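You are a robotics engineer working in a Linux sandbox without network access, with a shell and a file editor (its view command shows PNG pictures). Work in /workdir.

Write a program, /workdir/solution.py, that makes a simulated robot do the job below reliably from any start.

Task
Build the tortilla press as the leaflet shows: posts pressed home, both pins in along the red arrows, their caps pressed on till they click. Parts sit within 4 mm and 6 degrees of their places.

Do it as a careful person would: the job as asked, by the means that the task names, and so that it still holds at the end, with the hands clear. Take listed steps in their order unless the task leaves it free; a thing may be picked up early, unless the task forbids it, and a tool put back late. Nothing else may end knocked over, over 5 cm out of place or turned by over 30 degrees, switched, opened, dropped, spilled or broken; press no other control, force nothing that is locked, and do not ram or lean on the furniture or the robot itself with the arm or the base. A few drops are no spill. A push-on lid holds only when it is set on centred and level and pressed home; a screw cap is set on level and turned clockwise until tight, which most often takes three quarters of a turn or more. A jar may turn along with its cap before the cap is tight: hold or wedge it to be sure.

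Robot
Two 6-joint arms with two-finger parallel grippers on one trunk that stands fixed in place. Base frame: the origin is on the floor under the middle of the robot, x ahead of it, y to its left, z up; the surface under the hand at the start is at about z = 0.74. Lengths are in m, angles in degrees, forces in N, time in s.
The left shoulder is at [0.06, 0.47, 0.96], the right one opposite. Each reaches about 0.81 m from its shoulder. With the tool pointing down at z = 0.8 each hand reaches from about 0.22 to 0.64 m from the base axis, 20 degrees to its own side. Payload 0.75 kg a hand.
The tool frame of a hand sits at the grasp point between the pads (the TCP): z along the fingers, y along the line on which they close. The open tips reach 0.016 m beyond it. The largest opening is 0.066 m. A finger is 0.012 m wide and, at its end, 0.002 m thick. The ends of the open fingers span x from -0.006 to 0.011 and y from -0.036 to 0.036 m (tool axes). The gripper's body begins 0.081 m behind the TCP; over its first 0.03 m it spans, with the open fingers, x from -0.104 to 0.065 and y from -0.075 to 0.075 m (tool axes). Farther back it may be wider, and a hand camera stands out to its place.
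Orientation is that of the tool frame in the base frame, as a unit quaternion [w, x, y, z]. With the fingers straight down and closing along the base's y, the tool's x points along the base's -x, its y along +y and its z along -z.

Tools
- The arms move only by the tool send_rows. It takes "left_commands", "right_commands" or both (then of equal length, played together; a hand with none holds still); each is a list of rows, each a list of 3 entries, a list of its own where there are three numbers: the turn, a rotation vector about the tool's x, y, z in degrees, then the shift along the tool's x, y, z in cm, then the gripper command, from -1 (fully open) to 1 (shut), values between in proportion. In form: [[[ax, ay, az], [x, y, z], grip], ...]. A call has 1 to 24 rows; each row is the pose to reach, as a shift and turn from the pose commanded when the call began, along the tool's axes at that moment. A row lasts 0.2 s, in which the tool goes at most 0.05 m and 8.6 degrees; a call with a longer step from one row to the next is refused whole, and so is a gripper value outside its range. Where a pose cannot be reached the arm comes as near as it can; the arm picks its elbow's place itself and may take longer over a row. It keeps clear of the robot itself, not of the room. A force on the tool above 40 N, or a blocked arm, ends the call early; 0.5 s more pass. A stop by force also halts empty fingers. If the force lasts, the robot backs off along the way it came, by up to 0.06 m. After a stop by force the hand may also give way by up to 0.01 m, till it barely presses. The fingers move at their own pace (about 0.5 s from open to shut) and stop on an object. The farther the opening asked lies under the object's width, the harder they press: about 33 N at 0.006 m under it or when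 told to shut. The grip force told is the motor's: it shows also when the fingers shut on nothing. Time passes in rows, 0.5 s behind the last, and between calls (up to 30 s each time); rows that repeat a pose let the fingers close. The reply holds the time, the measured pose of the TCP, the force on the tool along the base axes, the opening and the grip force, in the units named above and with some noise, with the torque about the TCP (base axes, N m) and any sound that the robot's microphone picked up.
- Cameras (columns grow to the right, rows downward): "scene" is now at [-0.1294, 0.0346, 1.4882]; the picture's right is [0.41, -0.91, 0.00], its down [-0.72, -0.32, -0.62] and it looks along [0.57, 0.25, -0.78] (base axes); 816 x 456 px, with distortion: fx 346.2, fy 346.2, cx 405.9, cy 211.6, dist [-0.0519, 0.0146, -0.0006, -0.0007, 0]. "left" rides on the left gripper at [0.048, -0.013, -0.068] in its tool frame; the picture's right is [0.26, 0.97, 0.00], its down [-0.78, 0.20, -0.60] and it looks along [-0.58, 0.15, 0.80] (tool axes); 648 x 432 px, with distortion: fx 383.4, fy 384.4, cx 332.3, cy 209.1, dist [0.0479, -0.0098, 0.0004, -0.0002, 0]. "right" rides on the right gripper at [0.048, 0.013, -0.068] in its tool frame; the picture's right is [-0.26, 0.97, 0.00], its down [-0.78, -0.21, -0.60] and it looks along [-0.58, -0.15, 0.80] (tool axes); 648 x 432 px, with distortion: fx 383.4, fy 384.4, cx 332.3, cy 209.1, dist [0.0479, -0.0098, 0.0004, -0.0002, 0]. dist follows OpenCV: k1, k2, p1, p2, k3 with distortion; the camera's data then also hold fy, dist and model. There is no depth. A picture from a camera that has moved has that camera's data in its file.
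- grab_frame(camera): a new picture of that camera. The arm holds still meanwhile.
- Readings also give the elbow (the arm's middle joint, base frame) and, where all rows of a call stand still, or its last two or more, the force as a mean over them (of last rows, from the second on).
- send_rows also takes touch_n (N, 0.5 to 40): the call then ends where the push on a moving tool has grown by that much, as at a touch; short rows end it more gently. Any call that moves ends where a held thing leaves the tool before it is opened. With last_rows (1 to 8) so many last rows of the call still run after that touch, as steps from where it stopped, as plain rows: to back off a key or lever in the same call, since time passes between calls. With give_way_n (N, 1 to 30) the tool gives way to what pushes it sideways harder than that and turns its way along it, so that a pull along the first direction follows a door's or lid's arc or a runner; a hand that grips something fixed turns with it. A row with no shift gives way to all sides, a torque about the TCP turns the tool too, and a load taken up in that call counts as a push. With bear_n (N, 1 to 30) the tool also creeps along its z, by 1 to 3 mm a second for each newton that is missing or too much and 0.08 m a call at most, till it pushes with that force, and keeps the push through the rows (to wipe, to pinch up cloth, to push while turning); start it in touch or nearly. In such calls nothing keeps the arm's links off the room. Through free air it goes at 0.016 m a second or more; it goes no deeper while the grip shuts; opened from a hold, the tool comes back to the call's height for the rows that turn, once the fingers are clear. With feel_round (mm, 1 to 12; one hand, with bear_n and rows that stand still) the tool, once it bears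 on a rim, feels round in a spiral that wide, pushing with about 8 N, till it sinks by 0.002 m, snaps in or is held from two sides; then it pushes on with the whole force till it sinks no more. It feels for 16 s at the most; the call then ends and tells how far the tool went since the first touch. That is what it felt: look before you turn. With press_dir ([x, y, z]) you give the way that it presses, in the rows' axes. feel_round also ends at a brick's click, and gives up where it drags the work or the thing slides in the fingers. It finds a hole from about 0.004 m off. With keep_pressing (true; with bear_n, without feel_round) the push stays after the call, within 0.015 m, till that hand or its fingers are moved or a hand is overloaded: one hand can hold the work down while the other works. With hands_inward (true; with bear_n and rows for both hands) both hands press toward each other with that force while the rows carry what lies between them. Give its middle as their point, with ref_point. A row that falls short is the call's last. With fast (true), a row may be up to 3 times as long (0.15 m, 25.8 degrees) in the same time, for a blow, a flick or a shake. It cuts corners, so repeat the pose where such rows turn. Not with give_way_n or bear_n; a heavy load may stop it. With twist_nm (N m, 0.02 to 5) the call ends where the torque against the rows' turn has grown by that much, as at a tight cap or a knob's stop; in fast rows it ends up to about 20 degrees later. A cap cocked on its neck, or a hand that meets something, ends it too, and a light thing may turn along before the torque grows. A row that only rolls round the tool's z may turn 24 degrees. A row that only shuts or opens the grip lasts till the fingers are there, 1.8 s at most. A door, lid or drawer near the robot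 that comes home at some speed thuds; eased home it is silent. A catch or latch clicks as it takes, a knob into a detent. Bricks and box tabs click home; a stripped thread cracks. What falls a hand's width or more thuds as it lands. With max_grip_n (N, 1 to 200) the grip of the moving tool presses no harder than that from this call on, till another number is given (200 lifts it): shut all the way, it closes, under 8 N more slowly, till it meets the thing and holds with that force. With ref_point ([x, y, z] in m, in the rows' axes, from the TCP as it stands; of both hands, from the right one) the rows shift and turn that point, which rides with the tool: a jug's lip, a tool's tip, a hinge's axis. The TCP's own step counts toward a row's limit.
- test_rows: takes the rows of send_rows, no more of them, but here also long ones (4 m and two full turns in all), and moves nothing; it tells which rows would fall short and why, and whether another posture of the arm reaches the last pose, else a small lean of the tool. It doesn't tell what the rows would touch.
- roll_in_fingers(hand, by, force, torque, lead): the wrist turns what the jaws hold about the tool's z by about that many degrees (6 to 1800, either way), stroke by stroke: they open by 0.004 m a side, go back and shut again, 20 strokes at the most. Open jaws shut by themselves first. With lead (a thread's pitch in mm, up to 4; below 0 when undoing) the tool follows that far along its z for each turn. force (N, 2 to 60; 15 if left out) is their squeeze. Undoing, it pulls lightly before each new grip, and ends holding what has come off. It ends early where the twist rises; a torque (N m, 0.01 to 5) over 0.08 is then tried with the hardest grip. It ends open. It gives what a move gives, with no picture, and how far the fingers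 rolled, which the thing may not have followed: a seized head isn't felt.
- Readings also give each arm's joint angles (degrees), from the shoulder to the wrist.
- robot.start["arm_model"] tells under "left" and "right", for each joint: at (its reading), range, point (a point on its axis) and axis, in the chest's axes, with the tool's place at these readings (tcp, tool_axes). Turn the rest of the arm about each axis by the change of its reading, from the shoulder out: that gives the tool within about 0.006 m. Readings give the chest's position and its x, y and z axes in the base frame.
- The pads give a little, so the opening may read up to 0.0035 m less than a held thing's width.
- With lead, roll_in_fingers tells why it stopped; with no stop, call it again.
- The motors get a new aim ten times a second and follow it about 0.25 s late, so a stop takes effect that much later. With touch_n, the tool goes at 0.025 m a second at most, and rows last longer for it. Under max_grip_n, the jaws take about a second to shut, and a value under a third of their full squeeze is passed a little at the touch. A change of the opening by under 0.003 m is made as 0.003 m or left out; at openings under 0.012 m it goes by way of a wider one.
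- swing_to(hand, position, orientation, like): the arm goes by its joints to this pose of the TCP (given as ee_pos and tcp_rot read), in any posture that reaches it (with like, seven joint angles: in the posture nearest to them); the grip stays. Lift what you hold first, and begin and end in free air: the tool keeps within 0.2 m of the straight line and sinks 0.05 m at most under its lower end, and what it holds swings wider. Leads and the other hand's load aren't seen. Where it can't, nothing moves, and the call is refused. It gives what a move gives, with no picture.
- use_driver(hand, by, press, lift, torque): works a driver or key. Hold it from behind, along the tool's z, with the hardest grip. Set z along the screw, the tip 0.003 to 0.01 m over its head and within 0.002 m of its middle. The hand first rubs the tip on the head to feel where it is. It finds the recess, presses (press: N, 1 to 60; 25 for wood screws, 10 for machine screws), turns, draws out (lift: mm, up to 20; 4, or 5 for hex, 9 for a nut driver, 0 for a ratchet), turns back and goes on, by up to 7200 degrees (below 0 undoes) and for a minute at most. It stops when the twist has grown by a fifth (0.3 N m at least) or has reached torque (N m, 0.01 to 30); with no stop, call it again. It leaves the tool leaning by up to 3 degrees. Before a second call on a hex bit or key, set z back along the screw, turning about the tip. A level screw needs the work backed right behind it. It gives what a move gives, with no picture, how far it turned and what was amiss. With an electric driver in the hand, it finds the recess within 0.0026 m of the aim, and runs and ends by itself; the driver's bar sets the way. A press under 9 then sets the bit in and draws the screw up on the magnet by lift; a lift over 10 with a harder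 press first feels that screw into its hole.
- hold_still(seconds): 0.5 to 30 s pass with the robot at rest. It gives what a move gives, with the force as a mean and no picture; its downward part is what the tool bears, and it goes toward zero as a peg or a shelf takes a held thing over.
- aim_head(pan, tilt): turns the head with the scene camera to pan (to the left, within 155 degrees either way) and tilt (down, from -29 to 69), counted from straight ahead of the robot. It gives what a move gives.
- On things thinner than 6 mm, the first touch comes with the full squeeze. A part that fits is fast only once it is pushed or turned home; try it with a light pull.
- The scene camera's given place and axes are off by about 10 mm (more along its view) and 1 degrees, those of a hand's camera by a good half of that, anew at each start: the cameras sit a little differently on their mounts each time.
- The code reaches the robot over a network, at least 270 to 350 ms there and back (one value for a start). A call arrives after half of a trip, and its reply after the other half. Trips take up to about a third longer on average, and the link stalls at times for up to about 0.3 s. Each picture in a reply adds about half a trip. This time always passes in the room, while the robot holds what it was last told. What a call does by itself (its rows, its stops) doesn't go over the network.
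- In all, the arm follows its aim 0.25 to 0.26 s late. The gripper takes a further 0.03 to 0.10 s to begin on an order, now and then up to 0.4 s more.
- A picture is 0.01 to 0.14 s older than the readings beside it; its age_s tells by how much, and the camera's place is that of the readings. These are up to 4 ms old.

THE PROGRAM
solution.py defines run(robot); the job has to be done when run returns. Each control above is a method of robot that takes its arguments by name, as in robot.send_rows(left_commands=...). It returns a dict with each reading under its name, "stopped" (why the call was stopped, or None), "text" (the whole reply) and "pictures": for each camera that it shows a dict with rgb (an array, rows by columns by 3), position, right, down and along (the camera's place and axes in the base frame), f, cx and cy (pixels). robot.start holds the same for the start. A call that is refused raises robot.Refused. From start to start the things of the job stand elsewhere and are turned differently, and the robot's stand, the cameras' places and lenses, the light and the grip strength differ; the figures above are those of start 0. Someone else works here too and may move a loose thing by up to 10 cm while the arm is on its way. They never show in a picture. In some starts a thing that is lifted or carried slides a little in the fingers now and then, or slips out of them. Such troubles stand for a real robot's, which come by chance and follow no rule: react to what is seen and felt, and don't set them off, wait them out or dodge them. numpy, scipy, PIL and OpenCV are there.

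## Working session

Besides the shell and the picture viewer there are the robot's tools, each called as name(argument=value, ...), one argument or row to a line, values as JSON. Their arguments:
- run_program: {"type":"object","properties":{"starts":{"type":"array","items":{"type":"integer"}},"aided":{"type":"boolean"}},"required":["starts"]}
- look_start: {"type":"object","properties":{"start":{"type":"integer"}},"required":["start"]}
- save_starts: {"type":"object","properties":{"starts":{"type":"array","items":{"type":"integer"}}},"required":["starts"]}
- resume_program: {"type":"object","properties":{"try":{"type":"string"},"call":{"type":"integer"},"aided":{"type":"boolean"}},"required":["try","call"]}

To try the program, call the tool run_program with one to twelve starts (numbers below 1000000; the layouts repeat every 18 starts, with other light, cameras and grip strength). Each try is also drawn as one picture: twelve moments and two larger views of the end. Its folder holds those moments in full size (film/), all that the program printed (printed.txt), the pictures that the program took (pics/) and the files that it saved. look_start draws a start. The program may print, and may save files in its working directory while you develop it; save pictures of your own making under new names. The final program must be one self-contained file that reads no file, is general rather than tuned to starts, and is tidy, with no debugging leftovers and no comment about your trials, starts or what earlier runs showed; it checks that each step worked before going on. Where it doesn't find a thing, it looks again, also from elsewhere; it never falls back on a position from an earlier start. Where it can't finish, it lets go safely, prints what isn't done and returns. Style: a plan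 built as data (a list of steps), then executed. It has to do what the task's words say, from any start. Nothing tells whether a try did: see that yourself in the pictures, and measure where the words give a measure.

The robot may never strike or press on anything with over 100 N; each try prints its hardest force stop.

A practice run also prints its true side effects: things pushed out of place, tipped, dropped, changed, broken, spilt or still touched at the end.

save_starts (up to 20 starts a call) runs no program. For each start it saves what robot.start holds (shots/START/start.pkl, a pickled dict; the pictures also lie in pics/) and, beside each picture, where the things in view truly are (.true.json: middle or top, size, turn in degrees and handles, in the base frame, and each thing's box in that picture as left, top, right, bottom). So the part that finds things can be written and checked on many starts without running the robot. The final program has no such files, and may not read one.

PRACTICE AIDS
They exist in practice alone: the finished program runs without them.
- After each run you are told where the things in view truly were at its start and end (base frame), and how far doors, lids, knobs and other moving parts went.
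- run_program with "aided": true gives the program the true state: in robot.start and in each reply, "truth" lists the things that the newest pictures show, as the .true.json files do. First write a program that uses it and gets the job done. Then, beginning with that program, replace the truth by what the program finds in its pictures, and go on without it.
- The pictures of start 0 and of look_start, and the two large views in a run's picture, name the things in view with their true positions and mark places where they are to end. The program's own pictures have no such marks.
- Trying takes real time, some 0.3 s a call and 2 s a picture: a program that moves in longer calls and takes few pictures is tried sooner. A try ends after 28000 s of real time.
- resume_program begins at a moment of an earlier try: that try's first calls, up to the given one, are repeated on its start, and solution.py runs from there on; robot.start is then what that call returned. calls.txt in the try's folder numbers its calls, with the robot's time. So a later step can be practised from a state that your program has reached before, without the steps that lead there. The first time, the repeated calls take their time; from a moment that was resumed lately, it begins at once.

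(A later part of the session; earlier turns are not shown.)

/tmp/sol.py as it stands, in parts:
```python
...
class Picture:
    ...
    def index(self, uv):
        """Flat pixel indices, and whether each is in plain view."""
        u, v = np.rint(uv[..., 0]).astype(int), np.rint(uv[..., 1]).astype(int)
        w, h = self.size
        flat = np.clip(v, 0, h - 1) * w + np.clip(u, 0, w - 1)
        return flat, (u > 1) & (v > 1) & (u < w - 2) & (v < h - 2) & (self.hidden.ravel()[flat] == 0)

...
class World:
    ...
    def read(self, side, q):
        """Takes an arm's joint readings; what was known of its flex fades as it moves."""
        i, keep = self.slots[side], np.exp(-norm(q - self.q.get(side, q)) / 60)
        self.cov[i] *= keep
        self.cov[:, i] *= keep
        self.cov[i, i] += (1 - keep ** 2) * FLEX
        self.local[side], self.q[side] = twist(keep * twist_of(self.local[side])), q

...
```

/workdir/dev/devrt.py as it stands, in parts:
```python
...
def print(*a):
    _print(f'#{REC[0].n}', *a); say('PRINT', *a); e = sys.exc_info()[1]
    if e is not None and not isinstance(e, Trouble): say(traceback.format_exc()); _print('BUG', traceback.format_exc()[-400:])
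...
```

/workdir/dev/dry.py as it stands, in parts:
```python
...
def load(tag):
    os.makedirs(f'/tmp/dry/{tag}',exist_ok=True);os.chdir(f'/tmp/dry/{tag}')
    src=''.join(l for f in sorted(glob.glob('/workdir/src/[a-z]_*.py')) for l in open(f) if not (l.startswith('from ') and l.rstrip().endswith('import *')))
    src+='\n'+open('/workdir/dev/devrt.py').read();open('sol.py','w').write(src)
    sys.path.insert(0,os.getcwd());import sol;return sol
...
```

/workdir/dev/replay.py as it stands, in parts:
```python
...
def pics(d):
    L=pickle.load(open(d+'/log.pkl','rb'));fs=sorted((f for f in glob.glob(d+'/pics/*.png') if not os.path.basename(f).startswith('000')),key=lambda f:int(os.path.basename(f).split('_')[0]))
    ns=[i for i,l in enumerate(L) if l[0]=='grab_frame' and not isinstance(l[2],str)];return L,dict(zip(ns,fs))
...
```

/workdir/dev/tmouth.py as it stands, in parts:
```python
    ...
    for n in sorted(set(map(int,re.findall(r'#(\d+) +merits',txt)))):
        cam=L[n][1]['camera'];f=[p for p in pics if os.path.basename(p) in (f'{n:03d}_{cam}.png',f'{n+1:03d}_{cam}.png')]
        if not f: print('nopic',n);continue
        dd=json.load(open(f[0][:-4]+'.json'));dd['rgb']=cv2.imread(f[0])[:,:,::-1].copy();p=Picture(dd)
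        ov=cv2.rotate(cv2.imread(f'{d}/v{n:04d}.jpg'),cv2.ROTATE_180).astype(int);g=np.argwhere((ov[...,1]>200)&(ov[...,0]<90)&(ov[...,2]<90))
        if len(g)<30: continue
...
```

```bash
cd /workdir && python3 - <<'E'
import pickle,glob,os
for d in sorted(glob.glob('runs/019_*')):
    L=pickle.load(open(d+'/log.pkl','rb'))
    g=[(i,k['camera']) for i,(n,k,r) in enumerate(L) if n=='grab_frame']
    p=[os.path.basename(x)[:-4] for x in sorted(glob.glob(d+'/pics/*.png'))]
    print(d,len(g),len(p));print(g[:14]);print(p[:18]);print(g[-5:],p[-5:])
E
head -30 runs/019_start63/calls.txt | cut -c1-150
```

```text
runs/019_start61 70 73
[(4, 'scene'), (6, 'left'), (8, 'left'), (10, 'left'), (13, 'right'), (15, 'right'), (17, 'right'), (19, 'scene'), (22, 'right'), (24, 'right'), (32, 'right'), (34, 'scene'), (35, 'scene'), (38, 'right')]
['000_left', '000_right', '000_scene', '005_scene', '008_left', '010_left', '013_left', '017_right', '020_right', '022_right', '025_scene', '029_right', '031_right', '042_right', '045_scene', '046_scene', '050_right', '052_right']
[(218, 'scene'), (221, 'right'), (224, 'right'), (227, 'right'), (229, 'scene')] ['256_scene', '259_right', '262_right', '265_right', '268_scene']
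runs/019_start63 82 85
[(4, 'scene'), (6, 'left'), (8, 'left'), (10, 'left'), (13, 'right'), (15, 'right'), (17, 'right'), (19, 'scene'), (22, 'right'), (24, 'right'), (33, 'right'), (35, 'scene'), (36, 'scene'), (39, 'right')]
['000_left', '000_right', '000_scene', '005_scene', '008_left', '010_left', '013_left', '017_right', '020_right', '022_right', '025_scene', '029_right', '032_right', '043_right', '046_scene', '047_scene', '051_right', '054_right']
[(276, 'left'), (280, 'right'), (281, 'left'), (285, 'left'), (292, 'left')] ['317_left', '322_right', '323_left', '327_left', '334_left']
runs/019_start66 91 94
[(4, 'scene'), (6, 'left'), (8, 'left'), (10, 'left'), (13, 'right'), (15, 'right'), (17, 'right'), (19, 'scene'), (20, 'scene'), (23, 'right'), (25, 'right'), (29, 'right'), (33, 'left'), (34, 'right')]
['000_left', '000_right', '000_scene', '005_scene', '008_left', '010_left', '013_left', '017_right', '019_right', '022_right', '024_scene', '025_scene', '029_right', '031_right', '036_right', '042_left', '043_right', '049_scene']
[(291, 'right'), (297, 'left'), (298, 'right'), (302, 'right'), (309, 'right')] ['330_right', '336_left', '337_right', '341_right', '349_right']
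runs/019_start67 86 89
[(4, 'scene'), (6, 'left'), (9, 'left'), (11, 'left'), (14, 'right'), (16, 'right'), (18, 'right'), (20, 'scene'), (23, 'right'), (25, 'right'), (35, 'right'), (37, 'scene'), (38, 'scene'), (41, 'right')]
['000_left', '000_right', '000_scene', '005_scene', '008_left', '012_left', '014_left', '018_right', '021_right', '023_right', '026_scene', '030_right', '032_right', '046_right', '048_scene', '049_scene', '053_right', '055_right']
[(290, 'right'), (294, 'left'), (295, 'right'), (298, 'right'), (305, 'right')] ['331_right', '335_left', '336_right', '339_right', '347_right']
1 2.8 s swing_to
2 4.7 s swing_to
3 6.1 s aim_head
4 7.0 s grab_frame
5 24.2 s swing_to
6 24.6 s grab_frame
7 27.8 s swing_to
8 28.2 s grab_frame
9 32.0 s swing_to
10 32.4 s grab_frame
11 37.5 s swing_to
12 40.0 s swing_to
13 40.5 s grab_frame
14 43.6 s swing_to
15 44.1 s grab_frame
16 47.0 s swing_to
17 47.4 s grab_frame
18 50.6 s swing_to
19 51.0 s grab_frame
20 57.2 s send_rows
21 59.9 s swing_to
22 60.4 s grab_frame
23 63.2 s send_rows
24 63.5 s grab_frame
25 66.3 s send_rows
26 68.0 s send_rows
27 73.7 s send_rows
28 75.3 s send_rows
29 77.4 s send_rows
30 79.1 s send_rows
```

```bash
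cd /workdir && python3 - <<'E'
s=open('dev/tmouth.py').read()
s=s.replace("""f=[p for p in pics if os.path.basename(p) in (f'{n:03d}_{cam}.png',f'{n+1:03d}_{cam}.png')]""","""f=[pics[3+grabs.index(n)]]""")
s=s.replace("""        ov=cv2.rotate(""","""        if not os.path.exists(f'{d}/v{n:04d}.jpg'): continue
        ov=cv2.rotate(""")
open('dev/tmouth.py','w').write(s)
E
time python3 dev/tmouth.py && ls -la /tmp/m.jpg
```

```text
-rw-r--r-- 1 agent agent 161508 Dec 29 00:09 /tmp/m.jpg
real	0m28.971s
user	0m25.800s
sys	0m0.415s
```

View /tmp/m.jpg

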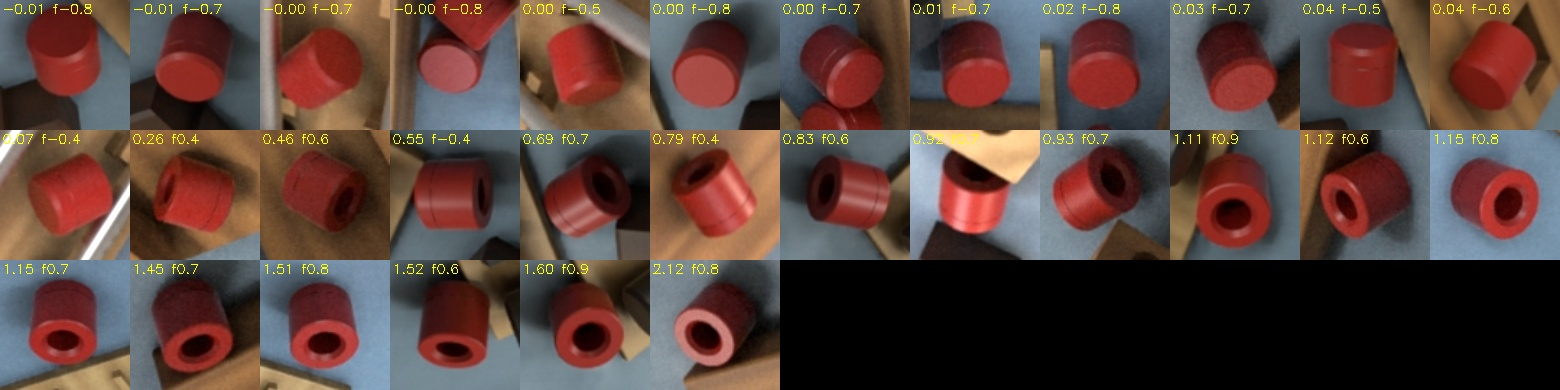

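```bash
cd /workdir && cat src/a_geo.py src/b_shapes.py src/c_arms.py
```

```text
from contextlib import suppress
from functools import lru_cache
from typing import NamedTuple

import cv2
import numpy as np
from scipy.spatial.transform import Rotation

# ---------------------------------------------------------------- geometry

inv = np.linalg.inv
norm = np.linalg.norm
X, Y, Z = np.eye(3)


def pose(R=None, p=(0, 0, 0)):
    R, p = np.eye(3) if R is None else R, np.asarray(p, float)
    T = np.zeros(np.broadcast_shapes(R.shape[:-2], p.shape[:-1]) + (4, 4))
    T[..., :3, :3], T[..., :3, 3], T[..., 3, 3] = R, p, 1
    return T


def shift(x=0.0, y=0.0, z=0.0):
    return pose(None, np.stack(np.broadcast_arrays(x, y, z), -1))


def about(axis, degrees):
    a = np.radians(degrees)
    T = np.tile(np.eye(4), np.shape(a) + (1, 1))
    i, j = (axis + 1) % 3, (axis + 2) % 3
    T[..., i, i] = T[..., j, j] = np.cos(a)
    T[..., j, i], T[..., i, j] = np.sin(a), -np.sin(a)
    return T


def Rx(degrees):
    return about(0, degrees)


def Ry(degrees):
    return about(1, degrees)


def Rz(degrees):
    return about(2, degrees)


def turn(vector):
    """The turn by a rotation vector in degrees."""
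    return pose(Rotation.from_rotvec(vector, degrees=True).as_matrix())


def move(T, points):
    points = np.asarray(points, float)
    if points.ndim == 1:
        return T[..., :3, :3] @ points + T[..., :3, 3]
    return points @ np.swapaxes(T[..., :3, :3], -1, -2) + T[..., None, :3, 3]


def twist(v):
    """Pose of a step given as a shift in m and a turn in rad."""
    v = np.asarray(v, float)
    return pose(Rotation.from_rotvec(v[..., 3:]).as_matrix(), v[..., :3])


def twist_of(T):
    return np.concatenate([T[..., :3, 3], Rotation.from_matrix(T[..., :3, :3]).as_rotvec()], -1)


def gap(A, B):
    """Distance in m and angle in degrees between two poses."""
    v = twist_of(inv(A) @ B)
    return norm(v[..., :3], axis=-1), np.degrees(norm(v[..., 3:], axis=-1))


def between(A, B, count):
    """Poses on the straight way from A to B, without A."""
    return A @ twist(np.arange(1, count + 1)[:, None] / count * twist_of(inv(A) @ B))


def adjoint(T):
    R = T[:3, :3]
    return np.block([[R, np.cross(T[:3, 3], R.T).T], [np.zeros((3, 3)), R]])


def unit(v):
    return v / np.maximum(norm(v, axis=-1, keepdims=True), 1e-12)


def angle(a, b):
    return np.degrees(np.arccos(np.clip(np.sum(unit(a) * unit(b), -1), -1, 1)))


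def aligned(a, b):
    """The least turn that takes direction a to direction b."""
    return turn(unit(np.cross(a, b)) * angle(a, b))


def wrap(a):
    return (a + 180) % 360 - 180


def spread(mm, degrees):
    """Covariance of a pose from its standard deviations along and about its axes."""
    return np.diag(np.r_[np.ones(3) * mm / 1000, np.radians(np.ones(3) * degrees)] ** 2)


def grid(*axes):
    """Every combination of the given values, as one flat array for each."""
    return [a.ravel() for a in np.meshgrid(*axes, indexing='ij')]
from a_geo import *

# ---------------------------------------------------------------- shapes

ROUND, SHARP, OPENING, MARK = range(4)
OAK, PINE, WALNUT, RED, STEEL, BLACK = range(6)
BORE = 0.0055


class Shape:
    """Convex solids, with points along their edges and round the holes and marks on them."""

    def __init__(self):
        self.solids, self.corners, self.stuffs, self.marks, self.rows = [], [], [], [], []

    def _edge(self, a, b, n1, n2, kind, stuff, pitch):
        count = max(1, int(round(norm(b - a) / pitch)))
        for s in (np.arange(count) + 0.5) / count:
            self.rows.append(np.r_[a + s * (b - a), (b - a) / count, n1, n2, kind, stuff])

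    def loft(self, rings, stuff, pitch=0.002):
        rings = np.array(rings, float)
        m, k = rings.shape[:2]
        middle = rings.mean((0, 1))
        nxt = np.roll(rings, -1, 1)
        side = unit(np.cross(nxt[1:] - rings[:-1], rings[1:] - nxt[:-1]))
        side *= np.sign(np.sum(side * (rings[:-1] - middle), -1, keepdims=True))
        ends = [unit(np.cross(r - r.mean(0), np.roll(r, -1, 0) - r.mean(0)).sum(0)) for r in rings[[0, -1]]]
        ends = [n * np.sign(n @ (r[0] - middle)) for n, r in zip(ends, rings[[0, -1]])]
        normals = np.vstack([side.reshape(-1, 3), ends])
        points = rings.reshape(-1, 3)
        self.solids.append(np.c_[normals, (points @ normals.T).max(0)])
        self.corners.append(points)
        self.stuffs.append(stuff)
        for i in range(m):
            for j in range(k):
                edges = [(nxt[i, j], side[i - 1, j] if i else ends[0], side[i, j] if i < m - 1 else ends[1])]
                if i < m - 1:
                    edges.append((rings[i + 1, j], side[i, j - 1], side[i, j]))
                for b, n1, n2 in edges:
                    self._edge(rings[i, j], b, n1, n2, SHARP if n1 @ n2 < 0.5 else ROUND, stuff, pitch)
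        return self

    def outline(self, points, normal, kind, stuff):
        points, normal = np.array(points, float), np.array(normal, float)
        nxt = np.roll(points, -1, 0)
        sense = np.sign(np.cross(points, nxt).sum(0) @ normal)
        self.marks.append(points)
        for a, b in zip(points, nxt):
            self._edge(a, b, normal, sense * unit(np.cross(b - a, normal)), kind, stuff, 0.0015)
        return self

    def bore(self, half, y, z, stuff):
        for s in (-1, 1):
            self.outline(disc(s * half, BORE) + (0, y, z), (s, 0, 0), OPENING, stuff)
        return self

    def done(self):
        rows = np.array(self.rows)
        keep = np.ones(len(rows), bool)
        for n1, n2 in ((rows[:, 6:9], rows[:, 9:12]), (rows[:, 9:12], rows[:, 6:9])):
            probe = rows[:, :3] + 0.0004 * n1 - 0.0003 * unit(n2 - n1 * np.sum(n1 * n2, 1, keepdims=True))
            for planes in self.solids:
                keep &= (probe @ planes[:, :3].T > planes[:, 3]).any(1)
        self.rows = rows[keep | (rows[:, 12] >= OPENING)]
        self.points = np.vstack(self.corners)
        self.middle = (self.points.min(0) + self.points.max(0)) / 2
        self.radius = norm(self.points - self.middle, axis=1).max()
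        self.skin = thin(np.vstack([self.points, self.rows[:, :3]]), max(0.007, self.radius / 9))
        return self


def thin(points, pitch):
    return points[np.unique(np.floor(points / pitch).astype(int), axis=0, return_index=True)[1]]


def rect(x, y, z, y0=0.0):
    return np.array([(-x, y0 - y, z), (x, y0 - y, z), (x, y0 + y, z), (-x, y0 + y, z)])


def ring(x0, x1, y0, y1, z):
    return np.array([(x0, y0, z), (x1, y0, z), (x1, y1, z), (x0, y1, z)])


def section(x, y, z0, z1):
    return np.array([(-x, y, z0), (x, y, z0), (x, y, z1), (-x, y, z1)])


def disc(x, radius, sides=24):
    a = np.arange(sides) * 2 * np.pi / sides
    return np.c_[np.full(sides, x), radius * np.cos(a), radius * np.sin(a)]


def solids_at(solids, T):
    out = []
    for planes in solids:
        n = planes[:, :3] @ T[:3, :3].T
        out.append(np.c_[n, planes[:, 3] + n @ T[:3, 3]])
    return out


def combined(bodies):
    """One shape made of several, which are given as pairs of a pose and a shape."""
    whole = Shape()
    for T, shape in bodies:
        whole.solids += solids_at(shape.solids, T)
        whole.corners += [move(T, corners) for corners in shape.corners]
        directions = shape.rows[:, 3:12].reshape(-1, 3, 3) @ T[:3, :3].T
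        whole.rows += list(np.c_[move(T, shape.rows[:, :3]), directions.reshape(-1, 9), shape.rows[:, 12:]])
    return whole.done()


def outside(points, solids):
    """How far each point lies outside the solids, at the least; below zero inside."""
    return np.min([(points @ planes[:, :3].T - planes[:, 3]).max(-1) for planes in solids], 0)


# ---------------------------------------------------------------- the kit
# In the base's frame the arrows point along x and the short posts stand at +y. All holes run along x.

TABLE = 0.74
DECK = 0.034
SOCKET_X, SOCKET_Y, TENON = 0.029, 0.112, 0.020
POST_HEIGHT = {'short post': 0.048, 'tall post': 0.070}
POST_HOLE = {'short post': 0.031, 'tall post': 0.053}
RIB_TOP, SHAFT, HEAD, CAP, KNOB = 0.042, 0.094, 0.014, 0.020, 0.011


def base_shape():
    shape = Shape().loft([rect(0.085, 0.138, 0), rect(0.085, 0.138, DECK)], OAK, 0.003)
    half = [(-0.0803, 0.0035), (-0.0603, 0.0035), (-0.0603, 0.010)]
    arrow = np.array([(x, y, DECK) for x, y in half + [(-0.0452, 0)] + [(x, -y) for x, y in half[::-1]]])
    for y, length in ((SOCKET_Y, 0.0145), (-SOCKET_Y, 0.0115)):
        for x in (-SOCKET_X, SOCKET_X):
            shape.outline(rect(0.0105, length, DECK, y) + (x, 0, 0), Z, OPENING, OAK)
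        shape.outline(arrow + (0, y, 0), Z, MARK, RED)
    return shape.done()


def post_shape(kind, body, tenon, stuff):
    shape = Shape().loft([rect(0.01, body, 0), rect(0.01, body, POST_HEIGHT[kind])], stuff)
    shape.loft([rect(0.008, tenon - 0.002, -TENON), rect(0.01, tenon, 0.002 - TENON), rect(0.01, tenon, 0)], stuff)
    return shape.bore(0.01, 0, POST_HOLE[kind], stuff).done()


def plate_shape():
    shape = Shape().loft([rect(w, w, z) for w, z in ((0.0838, 0), (0.085, 0.0012), (0.085, 0.0188), (0.0838, 0.02))], OAK, 0.003)
    shape.loft([section(0.018, y, 0.02, RIB_TOP) for y in (-0.07, 0.127)], OAK)
    return shape.bore(0.018, SOCKET_Y, POST_HOLE['short post'], OAK).done()


def lever_shape():
    shape = Shape().loft([section(w, y, 0, 0.022) for w, y in ((0.018, -0.015), (0.018, 0.17), (0.012, 0.214))], PINE)
    shape.loft([section(w, y, 0, 0.022) for w, y in ((0.012, 0.214), (0.012, 0.2635), (0.007, 0.27))], PINE)
    return shape.bore(0.018, 0, 0.011, PINE).done()


def knob(x0, x1, bevel0, bevel1):
    return [disc(x0, KNOB - bevel0), disc(x0 + bevel0, KNOB), disc(x1 - bevel1, KNOB), disc(x1, KNOB - bevel1)]


def pin_shape():
    shape = Shape().loft(knob(-HEAD, 0, 0.0016, 0.0006), BLACK)
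    return shape.loft([disc(0, 0.0049), disc(SHAFT - 0.002, 0.0049), disc(SHAFT, 0.0029)], STEEL).done()


def cap_shape():
    return Shape().loft(knob(0, CAP, 0.0006, 0.0016), RED).outline(disc(0, BORE), -X, OPENING, RED).done()


def rest_shape():
    shape = Shape().loft([rect(0.088, 0.046, 0), rect(0.088, 0.046, 0.004)], PINE, 0.003)
    edges = len(shape.rows)
    for y in (-0.024, 0.024):
        for x0, x1, half, top in ((-0.054, -0.046, 0.011, 0.016), (0.002, 0.010, 0.011, 0.016), (0.055, 0.083, 0.012, 0.0078)):
            shape.loft([ring(x0, x1, y - half, y + half, z) for z in (0.004, top)], PINE, 0.01)
    del shape.rows[edges:]
    return shape.done()


SHAPES = {
    'base': base_shape(),
    'plate': plate_shape(),
    'lever': lever_shape(),
    'rest': rest_shape(),
    'short post': post_shape('short post', 0.018, 0.014, WALNUT),
    'tall post': post_shape('tall post', 0.016, 0.011, PINE),
    'pin': pin_shape(),
    'cap': cap_shape(),
}
ON_REST = {f'{kind} {i + 1}': (kind, shift(x, y, 0.0163)) for kind, x in (('pin', -0.066), ('cap', 0.058))
           for i, y in enumerate((-0.024, 0.024))}
from b_shapes import *

# ---------------------------------------------------------------- the arms

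SIDES = {'left': -1, 'right': 1}
OTHER = {'left': 'right', 'right': 'left'}
UPPER, SKEW, FORE, REACH = np.hypot(0.3, 0.06), np.degrees(np.arctan2(0.3, 0.06)), 0.3, 0.1998
LOWEST, HIGHEST = np.array([[-170, -98, 21, -168, -99, -168], [170, 64, 168, 168, 120, 168]])
WIDEST = 0.066
FINGER = [(-0.0004, 0.0098, 0.0, 0.001, 0.0158), (-0.018, 0.0195, 0.0047, 0.0233, -0.034),
          (-0.018, 0.0275, 0.0047, 0.036, -0.039), (-0.026, 0.033, 0.006, 0.040, -0.05), (-0.03, 0.033, 0.007, 0.041, -0.081)]
HOUSING = [(-0.035, 0.04, 0.075, -0.081, -0.111), (-0.104, -0.03, 0.035, -0.081, -0.14),
           (0.03, 0.066, 0.035, -0.056, -0.1), (-0.04, 0.04, 0.045, -0.111, -0.2)]


def shoulder(side):
    return np.array([0.06, -SIDES[side] * 0.47, 0.96])


def links(side, q):
    """Frames at the six joints and at the tool."""
    q, s = np.moveaxis(np.asarray(q, float), -1, 0), SIDES[side]
    frames = [pose(None, shoulder(side)) @ Rz(s * q[0])]
    for step in (Ry(q[1] - SKEW), shift(UPPER) @ Ry(q[2] - 90 + SKEW), shift(FORE) @ Rx(s * q[3]), Ry(q[4]),
                 Rx(s * q[5]), shift(REACH) @ Ry(90)):
        frames.append(frames[-1] @ step)
    return frames


def tool_at(side, q):
    return links(side, q)[-1]


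def jacobian(side, q):
    """The tool's twist, in its own axes, for a radian of each joint."""
    frames, s = links(side, q), SIDES[side]
    axes = np.array([F[:3, :3] @ a for F, a in zip(frames, (s * Z, Y, Y, s * X, Y, s * X))])
    return adjoint(inv(frames[-1])) @ np.c_[np.cross([F[:3, 3] for F in frames[:6]], axes), axes].T


def joints_for(side, T, flip):
    """Joint angles for tool poses, with the wrist bent one way (1) or the other (-1); NaN out of reach."""
    s = SIDES[side]
    wrist = T[..., :3, 3] - REACH * T[..., :3, 2] - shoulder(side)
    d = norm(wrist, axis=-1)
    azimuth = np.degrees(np.arctan2(wrist[..., 1], wrist[..., 0]))
    rise = np.degrees(np.arcsin(wrist[..., 2] / d))
    with np.errstate(invalid='ignore'):
        a, b = [np.degrees(np.arccos((u * u + d * d - v * v) / (2 * u * d))) for u, v in ((UPPER, FORE), (FORE, UPPER))]
    M = Ry(rise - b) @ Rz(-azimuth) @ T @ Ry(-90)
    return np.stack([s * azimuth, SKEW - rise - a, 90 - SKEW + a + b,
                     s * np.degrees(np.arctan2(flip * M[..., 1, 0], -flip * M[..., 2, 0])),
                     flip * np.degrees(np.arccos(np.clip(M[..., 0, 0], -1, 1))),
                     s * np.degrees(np.arctan2(flip * M[..., 0, 1], flip * M[..., 0, 2]))], -1)


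def joints_near(side, T, q):
    both = np.stack([joints_for(side, T, flip) for flip in (1, -1)])
    both = q + wrap(both - q)
    return np.where((abs(both[0] - q).sum(-1) <= abs(both[1] - q).sum(-1))[..., None], both[0], both[1])


def finger_rings(opening, s):
    return [ring(x0, x1, s * (opening / 2 + y0), s * (opening / 2 + y1), z) for x0, x1, y0, y1, z in FINGER]


def finger_shape(opening):
    """The outline of the fingertips, as the hand's own camera sees it."""
    shape = Shape()
    for s in (-1, 1):
        shape.loft(finger_rings(opening, s)[:2], BLACK, 0.001)
    shape.done().rows[:, 12] = ROUND
    shape.rows = shape.rows[shape.rows[:, 2] > -0.02]
    return shape


def housed(shape):
    for x0, x1, y, z0, z1 in HOUSING:
        shape.loft([ring(x0, x1, -y, y, z) for z in (z0, z1)], BLACK, 0.02)
    return shape.done()


@lru_cache(None)
def hand_shape(millimetres):
    shape = Shape()
    for s in (-1, 1):
        rings = finger_rings(millimetres / 1000, s)
        shape.loft(rings[:2], BLACK, 0.005).loft(rings[1:4], BLACK, 0.02).loft(rings[3:], BLACK, 0.02)
    points = np.vstack([housed(shape).points, shape.rows[:, :3]])
    tips = points[:, 2] > -0.03
    shape.skin = np.vstack([thin(points[tips], 0.005), thin(points[~tips], 0.02)])
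    return shape


def hand(opening):
    return hand_shape(int(round(opening * 1000)))


def bar(x0, x1, y, z0, z1):
    return Shape().loft([ring(x0, x1, -y, y, z) for z in (z0, z1)], BLACK, 0.03).done()


LIMBS = {1: bar(0.08, UPPER + 0.03, 0.045, -0.04, 0.06), 2: bar(-0.03, FORE + 0.025, 0.042, -0.035, 0.035)}
BULK = housed(Shape())
TRUNK = bar(-0.3, 0.188, 0.62, 0.6, 0.826)


def arm_bodies(side, q, opening):
    """The hand and the limbs of an arm, as pairs of a pose and a shape."""
    frames = links(side, q)
    return [(frames[-1], hand(opening))] + [(frames[i], shape) for i, shape in LIMBS.items()]


AMPLE = 0.05


def clearance(bodies, obstacles, floor=True):
    """The least room, up to AMPLE, between moving bodies (many poses each) and fixed ones."""
    least = np.full(len(bodies[0][0]), AMPLE)
    for T, shape in bodies:
        if floor:
            least = np.minimum(least, (shape.skin @ T[:, 2, :3].T + T[:, 2, 3]).min(0) - TABLE)
        for place, other in obstacles:
            rel = inv(place) @ T
            near = np.flatnonzero((outside(move(rel, shape.middle), other.solids) < shape.radius + AMPLE) & (least > -0.004))
            if len(near):
                rel = rel[near].astype(np.float32)
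                least[near] = np.minimum(least[near], np.minimum(
                    outside(move(rel, shape.skin), other.solids).min(1), outside(move(inv(rel), other.skin), shape.solids).min(1)))
    return least
```

```bash
cd /workdir && cat src/d_see.py src/e_find.py
```

```text
from c_arms import *
# ---------------------------------------------------------------- pictures

class Picture:
    """One camera frame: its lens, and its brightness and two hues at several scales."""

    def __init__(self, data, table=None):
        self.rgb = np.asarray(data['rgb'], np.float32)
        self.size = np.array(self.rgb.shape[1::-1])
        self.focal = np.array([data['f'], data.get('fy', data['f'])])
        self.centre = np.array([data['cx'], data['cy']])
        self.dist = np.array(data.get('dist', np.zeros(5)), float)
        u, _, v = np.linalg.svd(np.array([data['right'], data['down'], data['along']]).T)
        self.told = pose(u @ v, data['position'])
        self.hidden = np.zeros(self.rgb.shape[:2], np.uint8)
        self.floor = 0.06 * float(np.percentile(self.rgb[::4, ::4], 80)) + 2
        self._maps, self.fits, self.camera, self.colours = {}, {}, None, None
        self.table = np.zeros(3, np.float32)
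        tones = self.tones(cv2.GaussianBlur(self.rgb, (0, 0), 2)[::4, ::4])
        bluest = np.median(tones[tones[..., 1] < np.percentile(tones[..., 1], 10) + 0.03], 0)
        bluest[1] = min(bluest[1], -0.2)
        self.table = bluest if table is None or bluest[1] < table[1] + 0.06 else table

    def tones(self, rgb):
        r, g, b = np.moveaxis(np.log(rgb + self.floor), -1, 0)
        return np.stack([(r + g + b) / 3, r - b, g - (r + b) / 2], -1) - self.table

    def map(self, blur):
        if blur not in self._maps:
            self._maps[blur] = cv2.GaussianBlur(self.tones(cv2.GaussianBlur(self.rgb, (0, 0), 0.7)), (0, 0), blur)
        return self._maps[blur]

    def project(self, points):
        xy = points[..., :2] / np.maximum(points[..., 2:], 0.004)
        k1, k2, p1, p2 = self.dist[:4]
        r2 = np.minimum(np.sum(xy * xy, -1), 2.5)
        x, y = np.clip(xy[..., 0], -2, 2), np.clip(xy[..., 1], -2, 2)
        skew = np.stack([2 * p1 * x * y + p2 * (r2 + 2 * x * x), p1 * (r2 + 2 * y * y) + 2 * p2 * x * y], -1)
        return (xy * (1 + k1 * r2 + k2 * r2 * r2)[..., None] + skew) * self.focal + self.centre

    def rays(self, pixels):
        K = np.array([[self.focal[0], 0, self.centre[0]], [0, self.focal[1], self.centre[1]], [0, 0, 1]])
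        xy = cv2.undistortPoints(np.asarray(pixels, float).reshape(-1, 1, 2), K, self.dist)[:, 0]
        return np.c_[xy, np.ones(len(xy))]

    def index(self, uv):
        """Flat pixel indices, and whether each is in plain view."""
        u, v = np.rint(uv[..., 0]).astype(int), np.rint(uv[..., 1]).astype(int)
        w, h = self.size
        flat = np.clip(v, 0, h - 1) * w + np.clip(u, 0, w - 1)
        return flat, (u > 1) & (v > 1) & (u < w - 2) & (v < h - 2) & (self.hidden.ravel()[flat] == 0)

    def paint(self, canvas, corners, value, grow=3):
        """Fills what a convex body, given by its corners in the camera's frame, covers."""
        if corners[:, 2].min() <= 0.005:
            a, b = np.triu_indices(len(corners), 1)
            corners = (corners[a] + np.linspace(0, 1, 30)[:, None, None] * (corners[b] - corners[a])).reshape(-1, 3)
        else:
            corners = np.linspace(corners, np.roll(corners, 1, 0), 6).reshape(-1, 3)
        corners = corners[corners[:, 2] > 0.005]
        if len(corners) > 3:
            hull = cv2.convexHull(np.rint(self.project(corners)).astype(np.int32))
            cv2.fillConvexPoly(canvas, hull, value)
            cv2.polylines(canvas, [hull], True, value, 2 * grow)


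def blocked(points, solids, slack=0.0003):
    """Which points (camera frame) lie behind one of the solids."""
    out = np.zeros(len(points), bool)
    for planes in solids:
        along = points @ planes[:, :3].T
        room = planes[:, 3] - slack
        with np.errstate(divide='ignore', invalid='ignore'):
            t = room / along
        enter = np.where(along < 0, t, 0).max(1)
        leave = np.where(along > 0, t, 1).min(1)
        out |= np.maximum(enter, 0) < np.minimum(leave, 1)
    return out


class Edges:
    """The edge points of a shape that a picture should show, with the shape at T in the camera's frame."""

    def __init__(self, picture, shape, T, screens=(), margin=0.0, pitch=3.0, pick=None):
        rows = shape.rows
        eye = inv(T)[:3, 3]
        sight = unit(eye - rows[:, :3])
        f1, f2 = np.sum(sight * rows[:, 6:9], 1), np.sum(sight * rows[:, 9:12], 1)
        kind = rows[:, 12]
        rim = (f1 > 0) != (f2 > 0)
        use = np.where(kind >= OPENING, f1 > 0.25, rim | ((kind == SHARP) & (np.minimum(f1, f2) > 0.1)))
        index = np.flatnonzero(use) if pick is None else pick
        points = move(T, rows[index, :3])
        uv = picture.project(points)
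        step = (picture.project(move(T, rows[index, :3] + 0.01 * rows[index, 3:6])) - uv) * 100
        length = norm(step, axis=1)
        if pick is None:
            keep = (points[:, 2] > 0.012) & (uv > -margin).all(1) & (uv < picture.size + margin).all(1)
            keep &= np.diff(np.floor(np.cumsum(np.minimum(length, pitch)) / pitch + 1e-6), prepend=0) > 0
            keep[keep] = ~blocked(points[keep], solids_at(shape.solids, T))
            keep[keep] = ~blocked(points[keep], screens, -0.0005)
            index, points, uv, step, length = index[keep], points[keep], uv[keep], step[keep], length[keep]
        rows = rows[index]
        self.index, self.uv, self.kind, self.stuff = index, uv, rows[:, 12].astype(int), rows[:, 13].astype(int)
        self.rim = rim[index] & (self.kind < OPENING)
        self.length, self.scale = np.maximum(length, pitch), picture.focal[0] / np.maximum(1000 * points[:, 2], 12)
        outward = np.where((self.kind >= OPENING)[:, None], rows[:, 9:12], rows[:, 6:9] + rows[:, 9:12])
        normal = unit(step[:, ::-1] * (1, -1))
        away = picture.project(move(T, rows[:, :3] + 1e-5 * outward)) - uv
        self.normal = normal * np.where(np.sum(normal * away, 1) < 0, -1, 1)[:, None]
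        steps = [np.broadcast_to(e, rows[:, :3].shape) for e in np.eye(3)] + [np.cross(e, rows[:, :3]) for e in np.eye(3)]
        self.jacobian = np.stack([(picture.project(move(T, rows[:, :3] + 1e-6 * s)) - uv) * 1e6 for s in steps], -1)
        self.across = np.einsum('nk,nkj->nj', self.normal, self.jacobian)
        self.behind = 2 * move(T, rows[:, :3] + 0.001 * unit(outward))
        # An outline may look a little wide or narrow; that of a steel shaft, which mirrors what is round it, much more so.
        steel, along = self.stuff == STEEL, rows[:, 0] / SHAFT
        self.swelling = self.scale[:, None] * np.c_[0.15 * (self.rim & ~steel), 0.5 * steel * along, 0.5 * steel * (1 - along)]

    def tell(self, sure, miss=0.0, size=np.zeros(3)):
        """The information that the points give on the pose, whatever the swelling, and which way their offsets pull.

        Close up, the shape's own errors count for more than the pixels."""
        w = sure * np.minimum(self.length, 12) / (3 + self.scale ** 3 * np.where(self.stuff == STEEL, 1.5, 0.4))
        J = np.c_[self.across, self.swelling]
        info, pull = J.T @ (J * w[:, None]), J.T @ (w * miss)
        by_size = info[:6, 6:] @ inv(info[6:, 6:] + np.eye(3))
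        return info[:6, :6] - by_size @ info[6:, :6], pull[:6] - by_size @ (pull[6:] - size)


# Hues (red over blue, green over both) of each material, counted from the table's, with their spread.
HUES = np.array([[0.92, 0.03], [0.78, 0.05], [0.66, -0.07], [1.25, -0.35], [0.25, 0], [0.27, 0]], np.float32)
SPREAD = np.array([[0.33, 0.13], [0.33, 0.13], [0.30, 0.13], [0.50, 0.25], [0.35, 0.15], [0.28, 0.15]], np.float32)


def likeness(tones, stuff):
    d = np.sum(((tones[..., 1:] - HUES[stuff]) / SPREAD[stuff]) ** 2, -1)
    return 1 / (1 + (d / 2) ** 2)


def evidence(inner, outer, edges):
    """How much the tones on the two sides look like each edge: 0 to 1."""
    d = outer - inner
    light = np.where(edges.kind == OPENING, np.maximum(d[..., 0], 0), np.where(edges.kind == MARK, 0, d[..., 0]))
    hue = np.where(edges.kind == OPENING, 0, np.where(edges.kind == MARK, 3 * np.maximum(d[..., 2], 0) ** 2,
                                                      d[..., 1] ** 2 + 2 * d[..., 2] ** 2))
    contrast = light * light + 2 * hue
    own = np.where((edges.kind == OPENING)[:, None], outer, inner)
    return contrast / (contrast + 0.08) * (0.15 + 0.85 * likeness(own, edges.stuff))


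UNSEEN = 0.35


def agreement(picture, edges, uv, reach):
    """Evidence for each edge point when it lies at uv, looked for within the reach in pixels."""
    tones = picture.map(max(0.5, reach / 2)).reshape(-1, 3)
    a, seen_a = picture.index(uv - reach * edges.normal)
    b, seen_b = picture.index(uv + reach * edges.normal)
    return np.where(seen_a & seen_b, evidence(tones[a], tones[b], edges), UNSEEN)


def root(cov):
    w, v = np.linalg.eigh(cov)
    return v * np.sqrt(np.maximum(w, 1e-16))


def search(picture, shape, T, cov, screens, rng):
    """Annealed search within the given uncertainty; returns a few likely poses."""
    L = root(cov)
    edges = Edges(picture, shape, T, screens)
    if len(edges.uv) < 6:
        edges = Edges(picture, shape, T, screens, 60)
    if len(edges.uv) < 6:
        return [T]
    spread = float(np.sqrt(np.mean(np.sum((edges.jacobian @ L) ** 2, (1, 2)))))
    if spread < 1.0:
        return [T]
    extent = float(np.sqrt(np.sum(np.var(edges.uv, 0))))
    stages = [r for r in (10, 6, 3.5, 2) if r <= max(2, min(1.2 * spread, extent / 5))]
    z = np.zeros((1, 6))
    for stage, reach in enumerate(stages):
        edges = Edges(picture, shape, T @ twist(L @ z[0]), screens, 2 * spread if stage == 0 else 30)
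        if len(edges.uv) > 170:
            edges = Edges(picture, shape, T @ twist(L @ z[0]), screens, pick=np.sort(rng.choice(
                edges.index, 170, False, unit_sum(np.where(edges.kind >= OPENING, 2.5, 1.0)))))
        if len(edges.uv) < 6:
            break
        across = edges.across @ L
        stride = root(inv(across.T @ across / len(across) / reach ** 2 + 2 * np.eye(6)))
        points = shape.rows[edges.index, :3]

        def merit(z):
            uv = picture.project(move(T @ twist(z @ L.T), points).astype(np.float32))
            worth = min(len(points), 100) * 0.9
            return worth * agreement(picture, edges, uv, reach).mean(1) - 0.5 * np.sum(z * z, 1)

        if stage == 0:
            count = int(np.clip(150 * (spread / reach) ** 2, 150, 2500))
            z = np.vstack([z, 1.15 * rng.standard_normal((count, 6))])
        score = merit(z)
        keep = 10 if stage == 0 else 4
        chosen = []
        for i in np.argsort(-score)[:300]:
            if all(np.sqrt(np.mean((across @ (z[i] - z[j])) ** 2)) > 0.7 * reach for j in chosen):
                chosen.append(i)
                if len(chosen) == keep:
                    break
        z, score = z[chosen], score[chosen]
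        for scale in (1.0, 0.7, 0.5, 0.4, 0.3):
            tries = z[:, None] + scale * rng.standard_normal((len(z), 24, 6)) @ stride.T * 0.6
            scores = merit(tries.reshape(-1, 6)).reshape(len(z), -1)
            weights = np.exp(np.minimum(scores - scores.max(1, keepdims=True), 0) / 1.5)
            mean = np.einsum('ct,ctj->cj', weights / weights.sum(1, keepdims=True), tries)
            tries = np.concatenate([tries, mean[:, None], z[:, None]], 1)
            scores = np.c_[scores, merit(mean), score]
            z, score = tries[np.arange(len(z)), scores.argmax(1)], scores.max(1)
        order = np.argsort(-score)
        z, score = z[order], score[order]
    return [T @ twist(L @ v) for v in z[:2]]


def unit_sum(w):
    return w / w.sum()


def measure(picture, edges, reach):
    """Offset of the nearest fitting edge along each point's normal, its evidence, and whether it is in view."""
    offsets = np.arange(-reach - 2, reach + 2.01, 0.5)
    tangent = edges.normal[:, ::-1] * (1, -1)
    line = edges.uv[:, None] + offsets[:, None] * edges.normal[:, None]
    rgb = 0
    for side in (-1.5, 0, 1.5):
        at = (line + side * tangent[:, None]).astype(np.float32)
        rgb = rgb + cv2.remap(picture.rgb, at[..., 0], at[..., 1], cv2.INTER_LINEAR, borderMode=cv2.BORDER_REPLICATE) / 3
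    rgb = cv2.GaussianBlur(rgb, (5, 1), 1.0)
    tones = picture.tones(rgb).transpose(1, 0, 2)
    strength = evidence(tones[:-8], tones[8:], edges).T
    slope = norm(rgb[:, 5:-3] - rgb[:, 3:-5], axis=2)
    offsets = offsets[4:-4]
    peak = np.zeros(slope.shape, bool)
    peak[:, 1:-1] = (slope[:, 1:-1] >= slope[:, :-2]) & (slope[:, 1:-1] > slope[:, 2:])
    worth = peak * strength * np.sqrt(slope / (slope.max(1, keepdims=True) + 1e-6)) * np.exp(-0.5 * (offsets / (0.7 * reach)) ** 2)
    i, k = np.arange(len(slope)), np.clip(worth.argmax(1), 1, len(offsets) - 2)
    a, b, c = slope[i, k - 1], slope[i, k], slope[i, k + 1]
    found = offsets[k] + 0.5 * np.clip(0.5 * (a - c) / np.minimum(a - 2 * b + c, -1e-6), -0.5, 0.5)
    seen = picture.index(edges.uv - 2 * edges.normal)[1] & picture.index(edges.uv + 2 * edges.normal)[1]
    return found, strength[i, k] * peak[i, k] * seen, seen


class Fit:
    """A shape's pose in a picture, refined on its edges, with what the picture tells about it."""

    def __init__(self, picture, shape, T, prior, cov, screens):
        self.T, self.info, self.pull = T, np.zeros((6, 6)), np.zeros(6)
        self.seen, self.support, self.share, self.merit = 0, 0.0, 0.0, -np.inf
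        precision, size = np.eye(9), np.zeros(3)
        precision[:6, :6] = inv(cov + 1e-13 * np.eye(6))
        for reach, soft in ((4, 2.0), (3, 1.2), (2.5, 0.8), (2.5, 0.7)):
            edges = Edges(picture, shape, self.T, screens)
            if len(edges.uv) < 6:
                return
            edges.uv += (edges.swelling @ size)[:, None] * edges.normal
            found, strength, seen = measure(picture, edges, reach)
            J, off = np.c_[edges.across, edges.swelling], np.r_[twist_of(inv(prior) @ self.T), size]
            miss, slack = found, np.hypot(1, 0.2 * edges.scale)
            for _ in range(4):
                sure = np.clip(1.6 * strength - 0.25, 0, 1) / (1 + (miss / soft / slack) ** 2) ** 2
                w = sure * np.minimum(edges.length, 12) / 3 / slack ** 2
                step = np.linalg.solve(J.T @ (J * w[:, None]) + precision, J.T @ (w * found) - precision @ off)
                miss = found - J @ step
            self.T, size = self.T @ twist(step[:6]), size + step[6:]
        self.info, self.pull = edges.tell(sure, miss, size)
        good = np.clip(2.5 * strength - 0.25, 0, 1) / (1 + (miss / 1.3 / slack) ** 4)
        plain = edges.rim & ~blocked(edges.behind, solids_at(shape.solids, self.T))
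        count = seen * np.where(plain | (edges.kind >= OPENING), 1, 0.4) * edges.length / 3
        self.edges, self.good = edges, good
        self.seen, self.support = float(count.sum()), float(count @ good)
        self.share = self.support / max(self.seen, 1)
        off = twist_of(inv(prior) @ self.T)
        self.surprise = float(off @ precision[:6, :6] @ off)
        self.merit = 0.6 * (self.support - 0.4 * self.seen) - 0.5 * (self.surprise + size @ size)


def locate(picture, shape, T, cov, screens, rng):
    return max((Fit(picture, shape, start, T, cov, screens) for start in search(picture, shape, T, cov, screens, rng)),
               key=lambda fit: fit.merit)
from d_see import *

# ---------------------------------------------------------------- finding things by their colour

BLUE, UNKNOWN = 6, 7
PITCH = 0.003
MAP_X, MAP_Y = np.meshgrid(np.arange(0.12, 1.1, PITCH), np.arange(-0.85, 0.85, PITCH), indexing='ij')
# Brightness and hues of oak, pine, walnut, red, steel or paper, black and the table, and their spreads.
LOOKS = np.array([[-0.2, 0.93, 0.025], [0.05, 0.78, 0.04], [-0.5, 0.68, -0.07], [-0.2, 1.1, -0.37], [0.3, 0.34, 0],
                  [-0.8, 0.3, 0], [0, 0.03, 0]], np.float32)
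LOOKS_SPREAD = np.array([[0.5, 0.17, 0.04], [0.5, 0.15, 0.04], [0.45, 0.2, 0.04], [0.5, 0.3, 0.12], [0.4, 0.11, 0.04],
                         [0.35, 0.14, 0.04], [0.5, 0.11, 0.04]], np.float32)
GLARE = np.float32([0.7, 0.33, 0])


def materials(picture):
    """For each pixel, how likely it shows each material; the two light woods count as one."""
    if picture.colours is None:
        d = np.min([np.sum(((picture.map(0.5)[:, :, None] - LOOKS - share * (GLARE - LOOKS)) / LOOKS_SPREAD) ** 2, -1) + 4 * share
                    for share in (0, 0.35)], 0)
        p = np.exp(-0.5 * (d - d.min(-1, keepdims=True)))
        picture.colours = p = p / p.sum(-1, keepdims=True)
        p[..., OAK] = p[..., PINE] = p[..., OAK] + p[..., PINE]
    return picture.colours


def from_above(picture, view, image, height):
    """An image of the picture's size as a map of the level plane at that height; zero where it is not seen."""
    points = move(view, np.stack([MAP_X, MAP_Y, np.full_like(MAP_X, height)], -1).astype(np.float32))
    uv = picture.project(points).astype(np.float32)
    ahead = norm(points[..., :2], axis=-1) < 1.55 * points[..., 2]
    return cv2.remap(image.astype(np.float32), uv[..., 0], uv[..., 1], cv2.INTER_LINEAR) * ahead


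def stencil(polygons, radius):
    """Convex outlines, in m round the middle, drawn at the map's pitch."""
    half = int(radius / PITCH) + 7
    fine = np.zeros((6 * half + 3,) * 2, np.uint8)
    for points in polygons:
        cv2.fillConvexPoly(fine, cv2.convexHull(np.rint(3 * (points[:, 1::-1] / PITCH + half) + 1).astype(np.int32)), 1)
    return cv2.resize(fine.astype(np.float32), (2 * half + 1,) * 2, interpolation=cv2.INTER_AREA)


def matched(image, kernel):
    return cv2.filter2D(image, -1, kernel, borderType=cv2.BORDER_CONSTANT)


def table_top(picture, view):
    """The least and greatest x and y of the table's top, as far as it shows."""
    blue = cv2.erode((from_above(picture, view, materials(picture)[..., BLUE], TABLE) > 0.7).astype(np.uint8), np.ones((5, 5)))
    _, labels, stats, _ = cv2.connectedComponentsWithStats(blue)
    top = np.isin(labels, 1 + np.flatnonzero(stats[1:, cv2.CC_STAT_AREA] > 0.25 * stats[1:, cv2.CC_STAT_AREA].max()))
    x, y = MAP_X[top.sum(1) > 0.2 / PITCH, 0], MAP_Y[0, top.sum(0) > 0.15 / PITCH]
    return np.array([[x.min() + 0.01, y.min()], [x.max(), y.max()]])


def leaflet_foot(picture, view, table):
    """The pose of the line on which the leaflet stands, or None."""
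    light, warmth, _ = np.moveaxis(picture.map(0.5), -1, 0)
    paper = from_above(picture, view, (light > -0.15) & (warmth > 0.18) & (warmth < 0.66), TABLE)
    paper = (2 * paper - 1) * (MAP_X < table[1, 0]) * (MAP_Y > table[0, 1]) * (MAP_Y < table[1, 1])
    found = []
    for yaw in range(-30, 31, 3):
        sheet = stencil([move(Rz(yaw), ring(0, 0.1, -0.21, 0.21, 0))], 0.26)
        round_it = stencil([move(Rz(yaw), ring(-0.03, 0.03, -0.24, 0.24, 0))], 0.26)
        weights = np.where(sheet > 0, sheet * (0.25 + round_it), -round_it)
        score = matched(paper, weights / abs(weights).sum())
        i = score.argmax()
        found.append((score.flat[i], yaw, MAP_X.flat[i], MAP_Y.flat[i]))
    score, yaw, x, y = max(found)
    return shift(x, y, TABLE) @ Rz(yaw) if score > 0.25 else None


def lying(kind, turned):
    """A part turned so, on a surface at the origin."""
    points = move(turned, SHAPES[kind].points)
    return pose(None, -np.r_[(points.min(0) + points.max(0))[:2] / 2, points[:, 2].min()]) @ turned


POST_RESTS = [Ry(-90), Rx(90), Rx(180), Rx(0)]
RESTS = {kind: [lying(kind, turned) for turned in ways] for kind, ways in {
    'base': [Rx(0)], 'plate': [Rx(0)], 'rest': [Rx(0)], 'lever': [Rx(0), Ry(90)], 'short post': POST_RESTS,
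    'tall post': POST_RESTS, 'pin': [Ry(3.7)], 'cap': [Rx(0), Ry(-90), Ry(90)]}.items()}


def coloured_solids(kind, rest):
    """Corners and material of the solids that a part shows; the rest is known by what lies on it."""
    bodies = [(kind, rest)] + [(other, rest @ T) for other, T in ON_REST.values() if kind == 'rest']
    return [(move(T, corners), stuff) for k, T in bodies for corners, stuff in zip(SHAPES[k].corners, SHAPES[k].stuffs)]


def sightings(picture, view, explained, allowed, kind, rest, height):
    """Places where a part, lying so at that height, would account for colours that nothing known does.

    Gives pairs of a score, up to 1, and the part's pose."""
    colours, radius, solids = materials(picture), SHAPES[kind].radius, coloured_solids(kind, rest)
    expected = np.take_along_axis(colours, np.minimum(explained, BLUE)[..., None].astype(int), -1)[..., 0]
    crop = np.ix_(allowed.any(1), allowed.any(0))
    x, y, maps = MAP_X[crop], MAP_Y[crop], {}
    for stuff in dict.fromkeys(stuff for _, stuff in solids):
        level = 0.6 * next(corners[:, 2].max() for corners, s in solids if s == stuff)
        own = colours[..., stuff]
        gain = np.where(explained == BLUE, own - 0.25 * (1 - own) - 0.75 * expected, own - expected) * (explained != UNKNOWN)
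        maps[stuff] = (from_above(picture, view, gain, height + level) * allowed)[crop]
    yaws = np.arange(0, 360, 5 if radius > 0.08 else 10 if radius > 0.02 else 30)
    scores = np.zeros((len(yaws),) + x.shape, np.float32)
    for score, yaw in zip(scores, yaws):
        covered = 0
        for stuff in list(maps)[::-1]:
            inside = stencil([move(Rz(yaw), corners) for corners, s in solids if s == stuff], radius)
            fringe = cv2.dilate(inside, np.ones((9, 9))) - cv2.dilate(inside, np.ones((3, 3)))
            score += matched(maps[stuff], inside * (1 - covered)) - 0.4 * matched(np.maximum(maps[stuff], 0), fringe)
            covered = np.maximum(covered, inside)
        score /= covered.sum()
    found, best = [], scores.max(0)
    least = max(0.15, 0.6 * best.max())
    for _ in range(3):
        distance = np.hypot(x - x.flat[best.argmax()], y - y.flat[best.argmax()])
        near = np.flatnonzero(distance < 0.006 + 0.25 * radius)
        local = scores.reshape(len(yaws), -1)[:, near]
        top, where = local.max(1), near[local.argmax(1)]
        peaks = np.flatnonzero((top >= np.roll(top, 1)) & (top >= np.roll(top, -1)) & (top > max(least, top.max() - 0.2)))
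        found += [(float(top[i]), shift(x.flat[where[i]], y.flat[where[i]], height) @ Rz(yaws[i]) @ rest)
                  for i in (peaks[np.argsort(-top[peaks])][:4] if kind != 'cap' or not len(peaks) else range(len(yaws)))]
        best = np.where(distance < 0.012 + 0.5 * radius, -1, best)
        if best.max() < least:
            break
    return found
```

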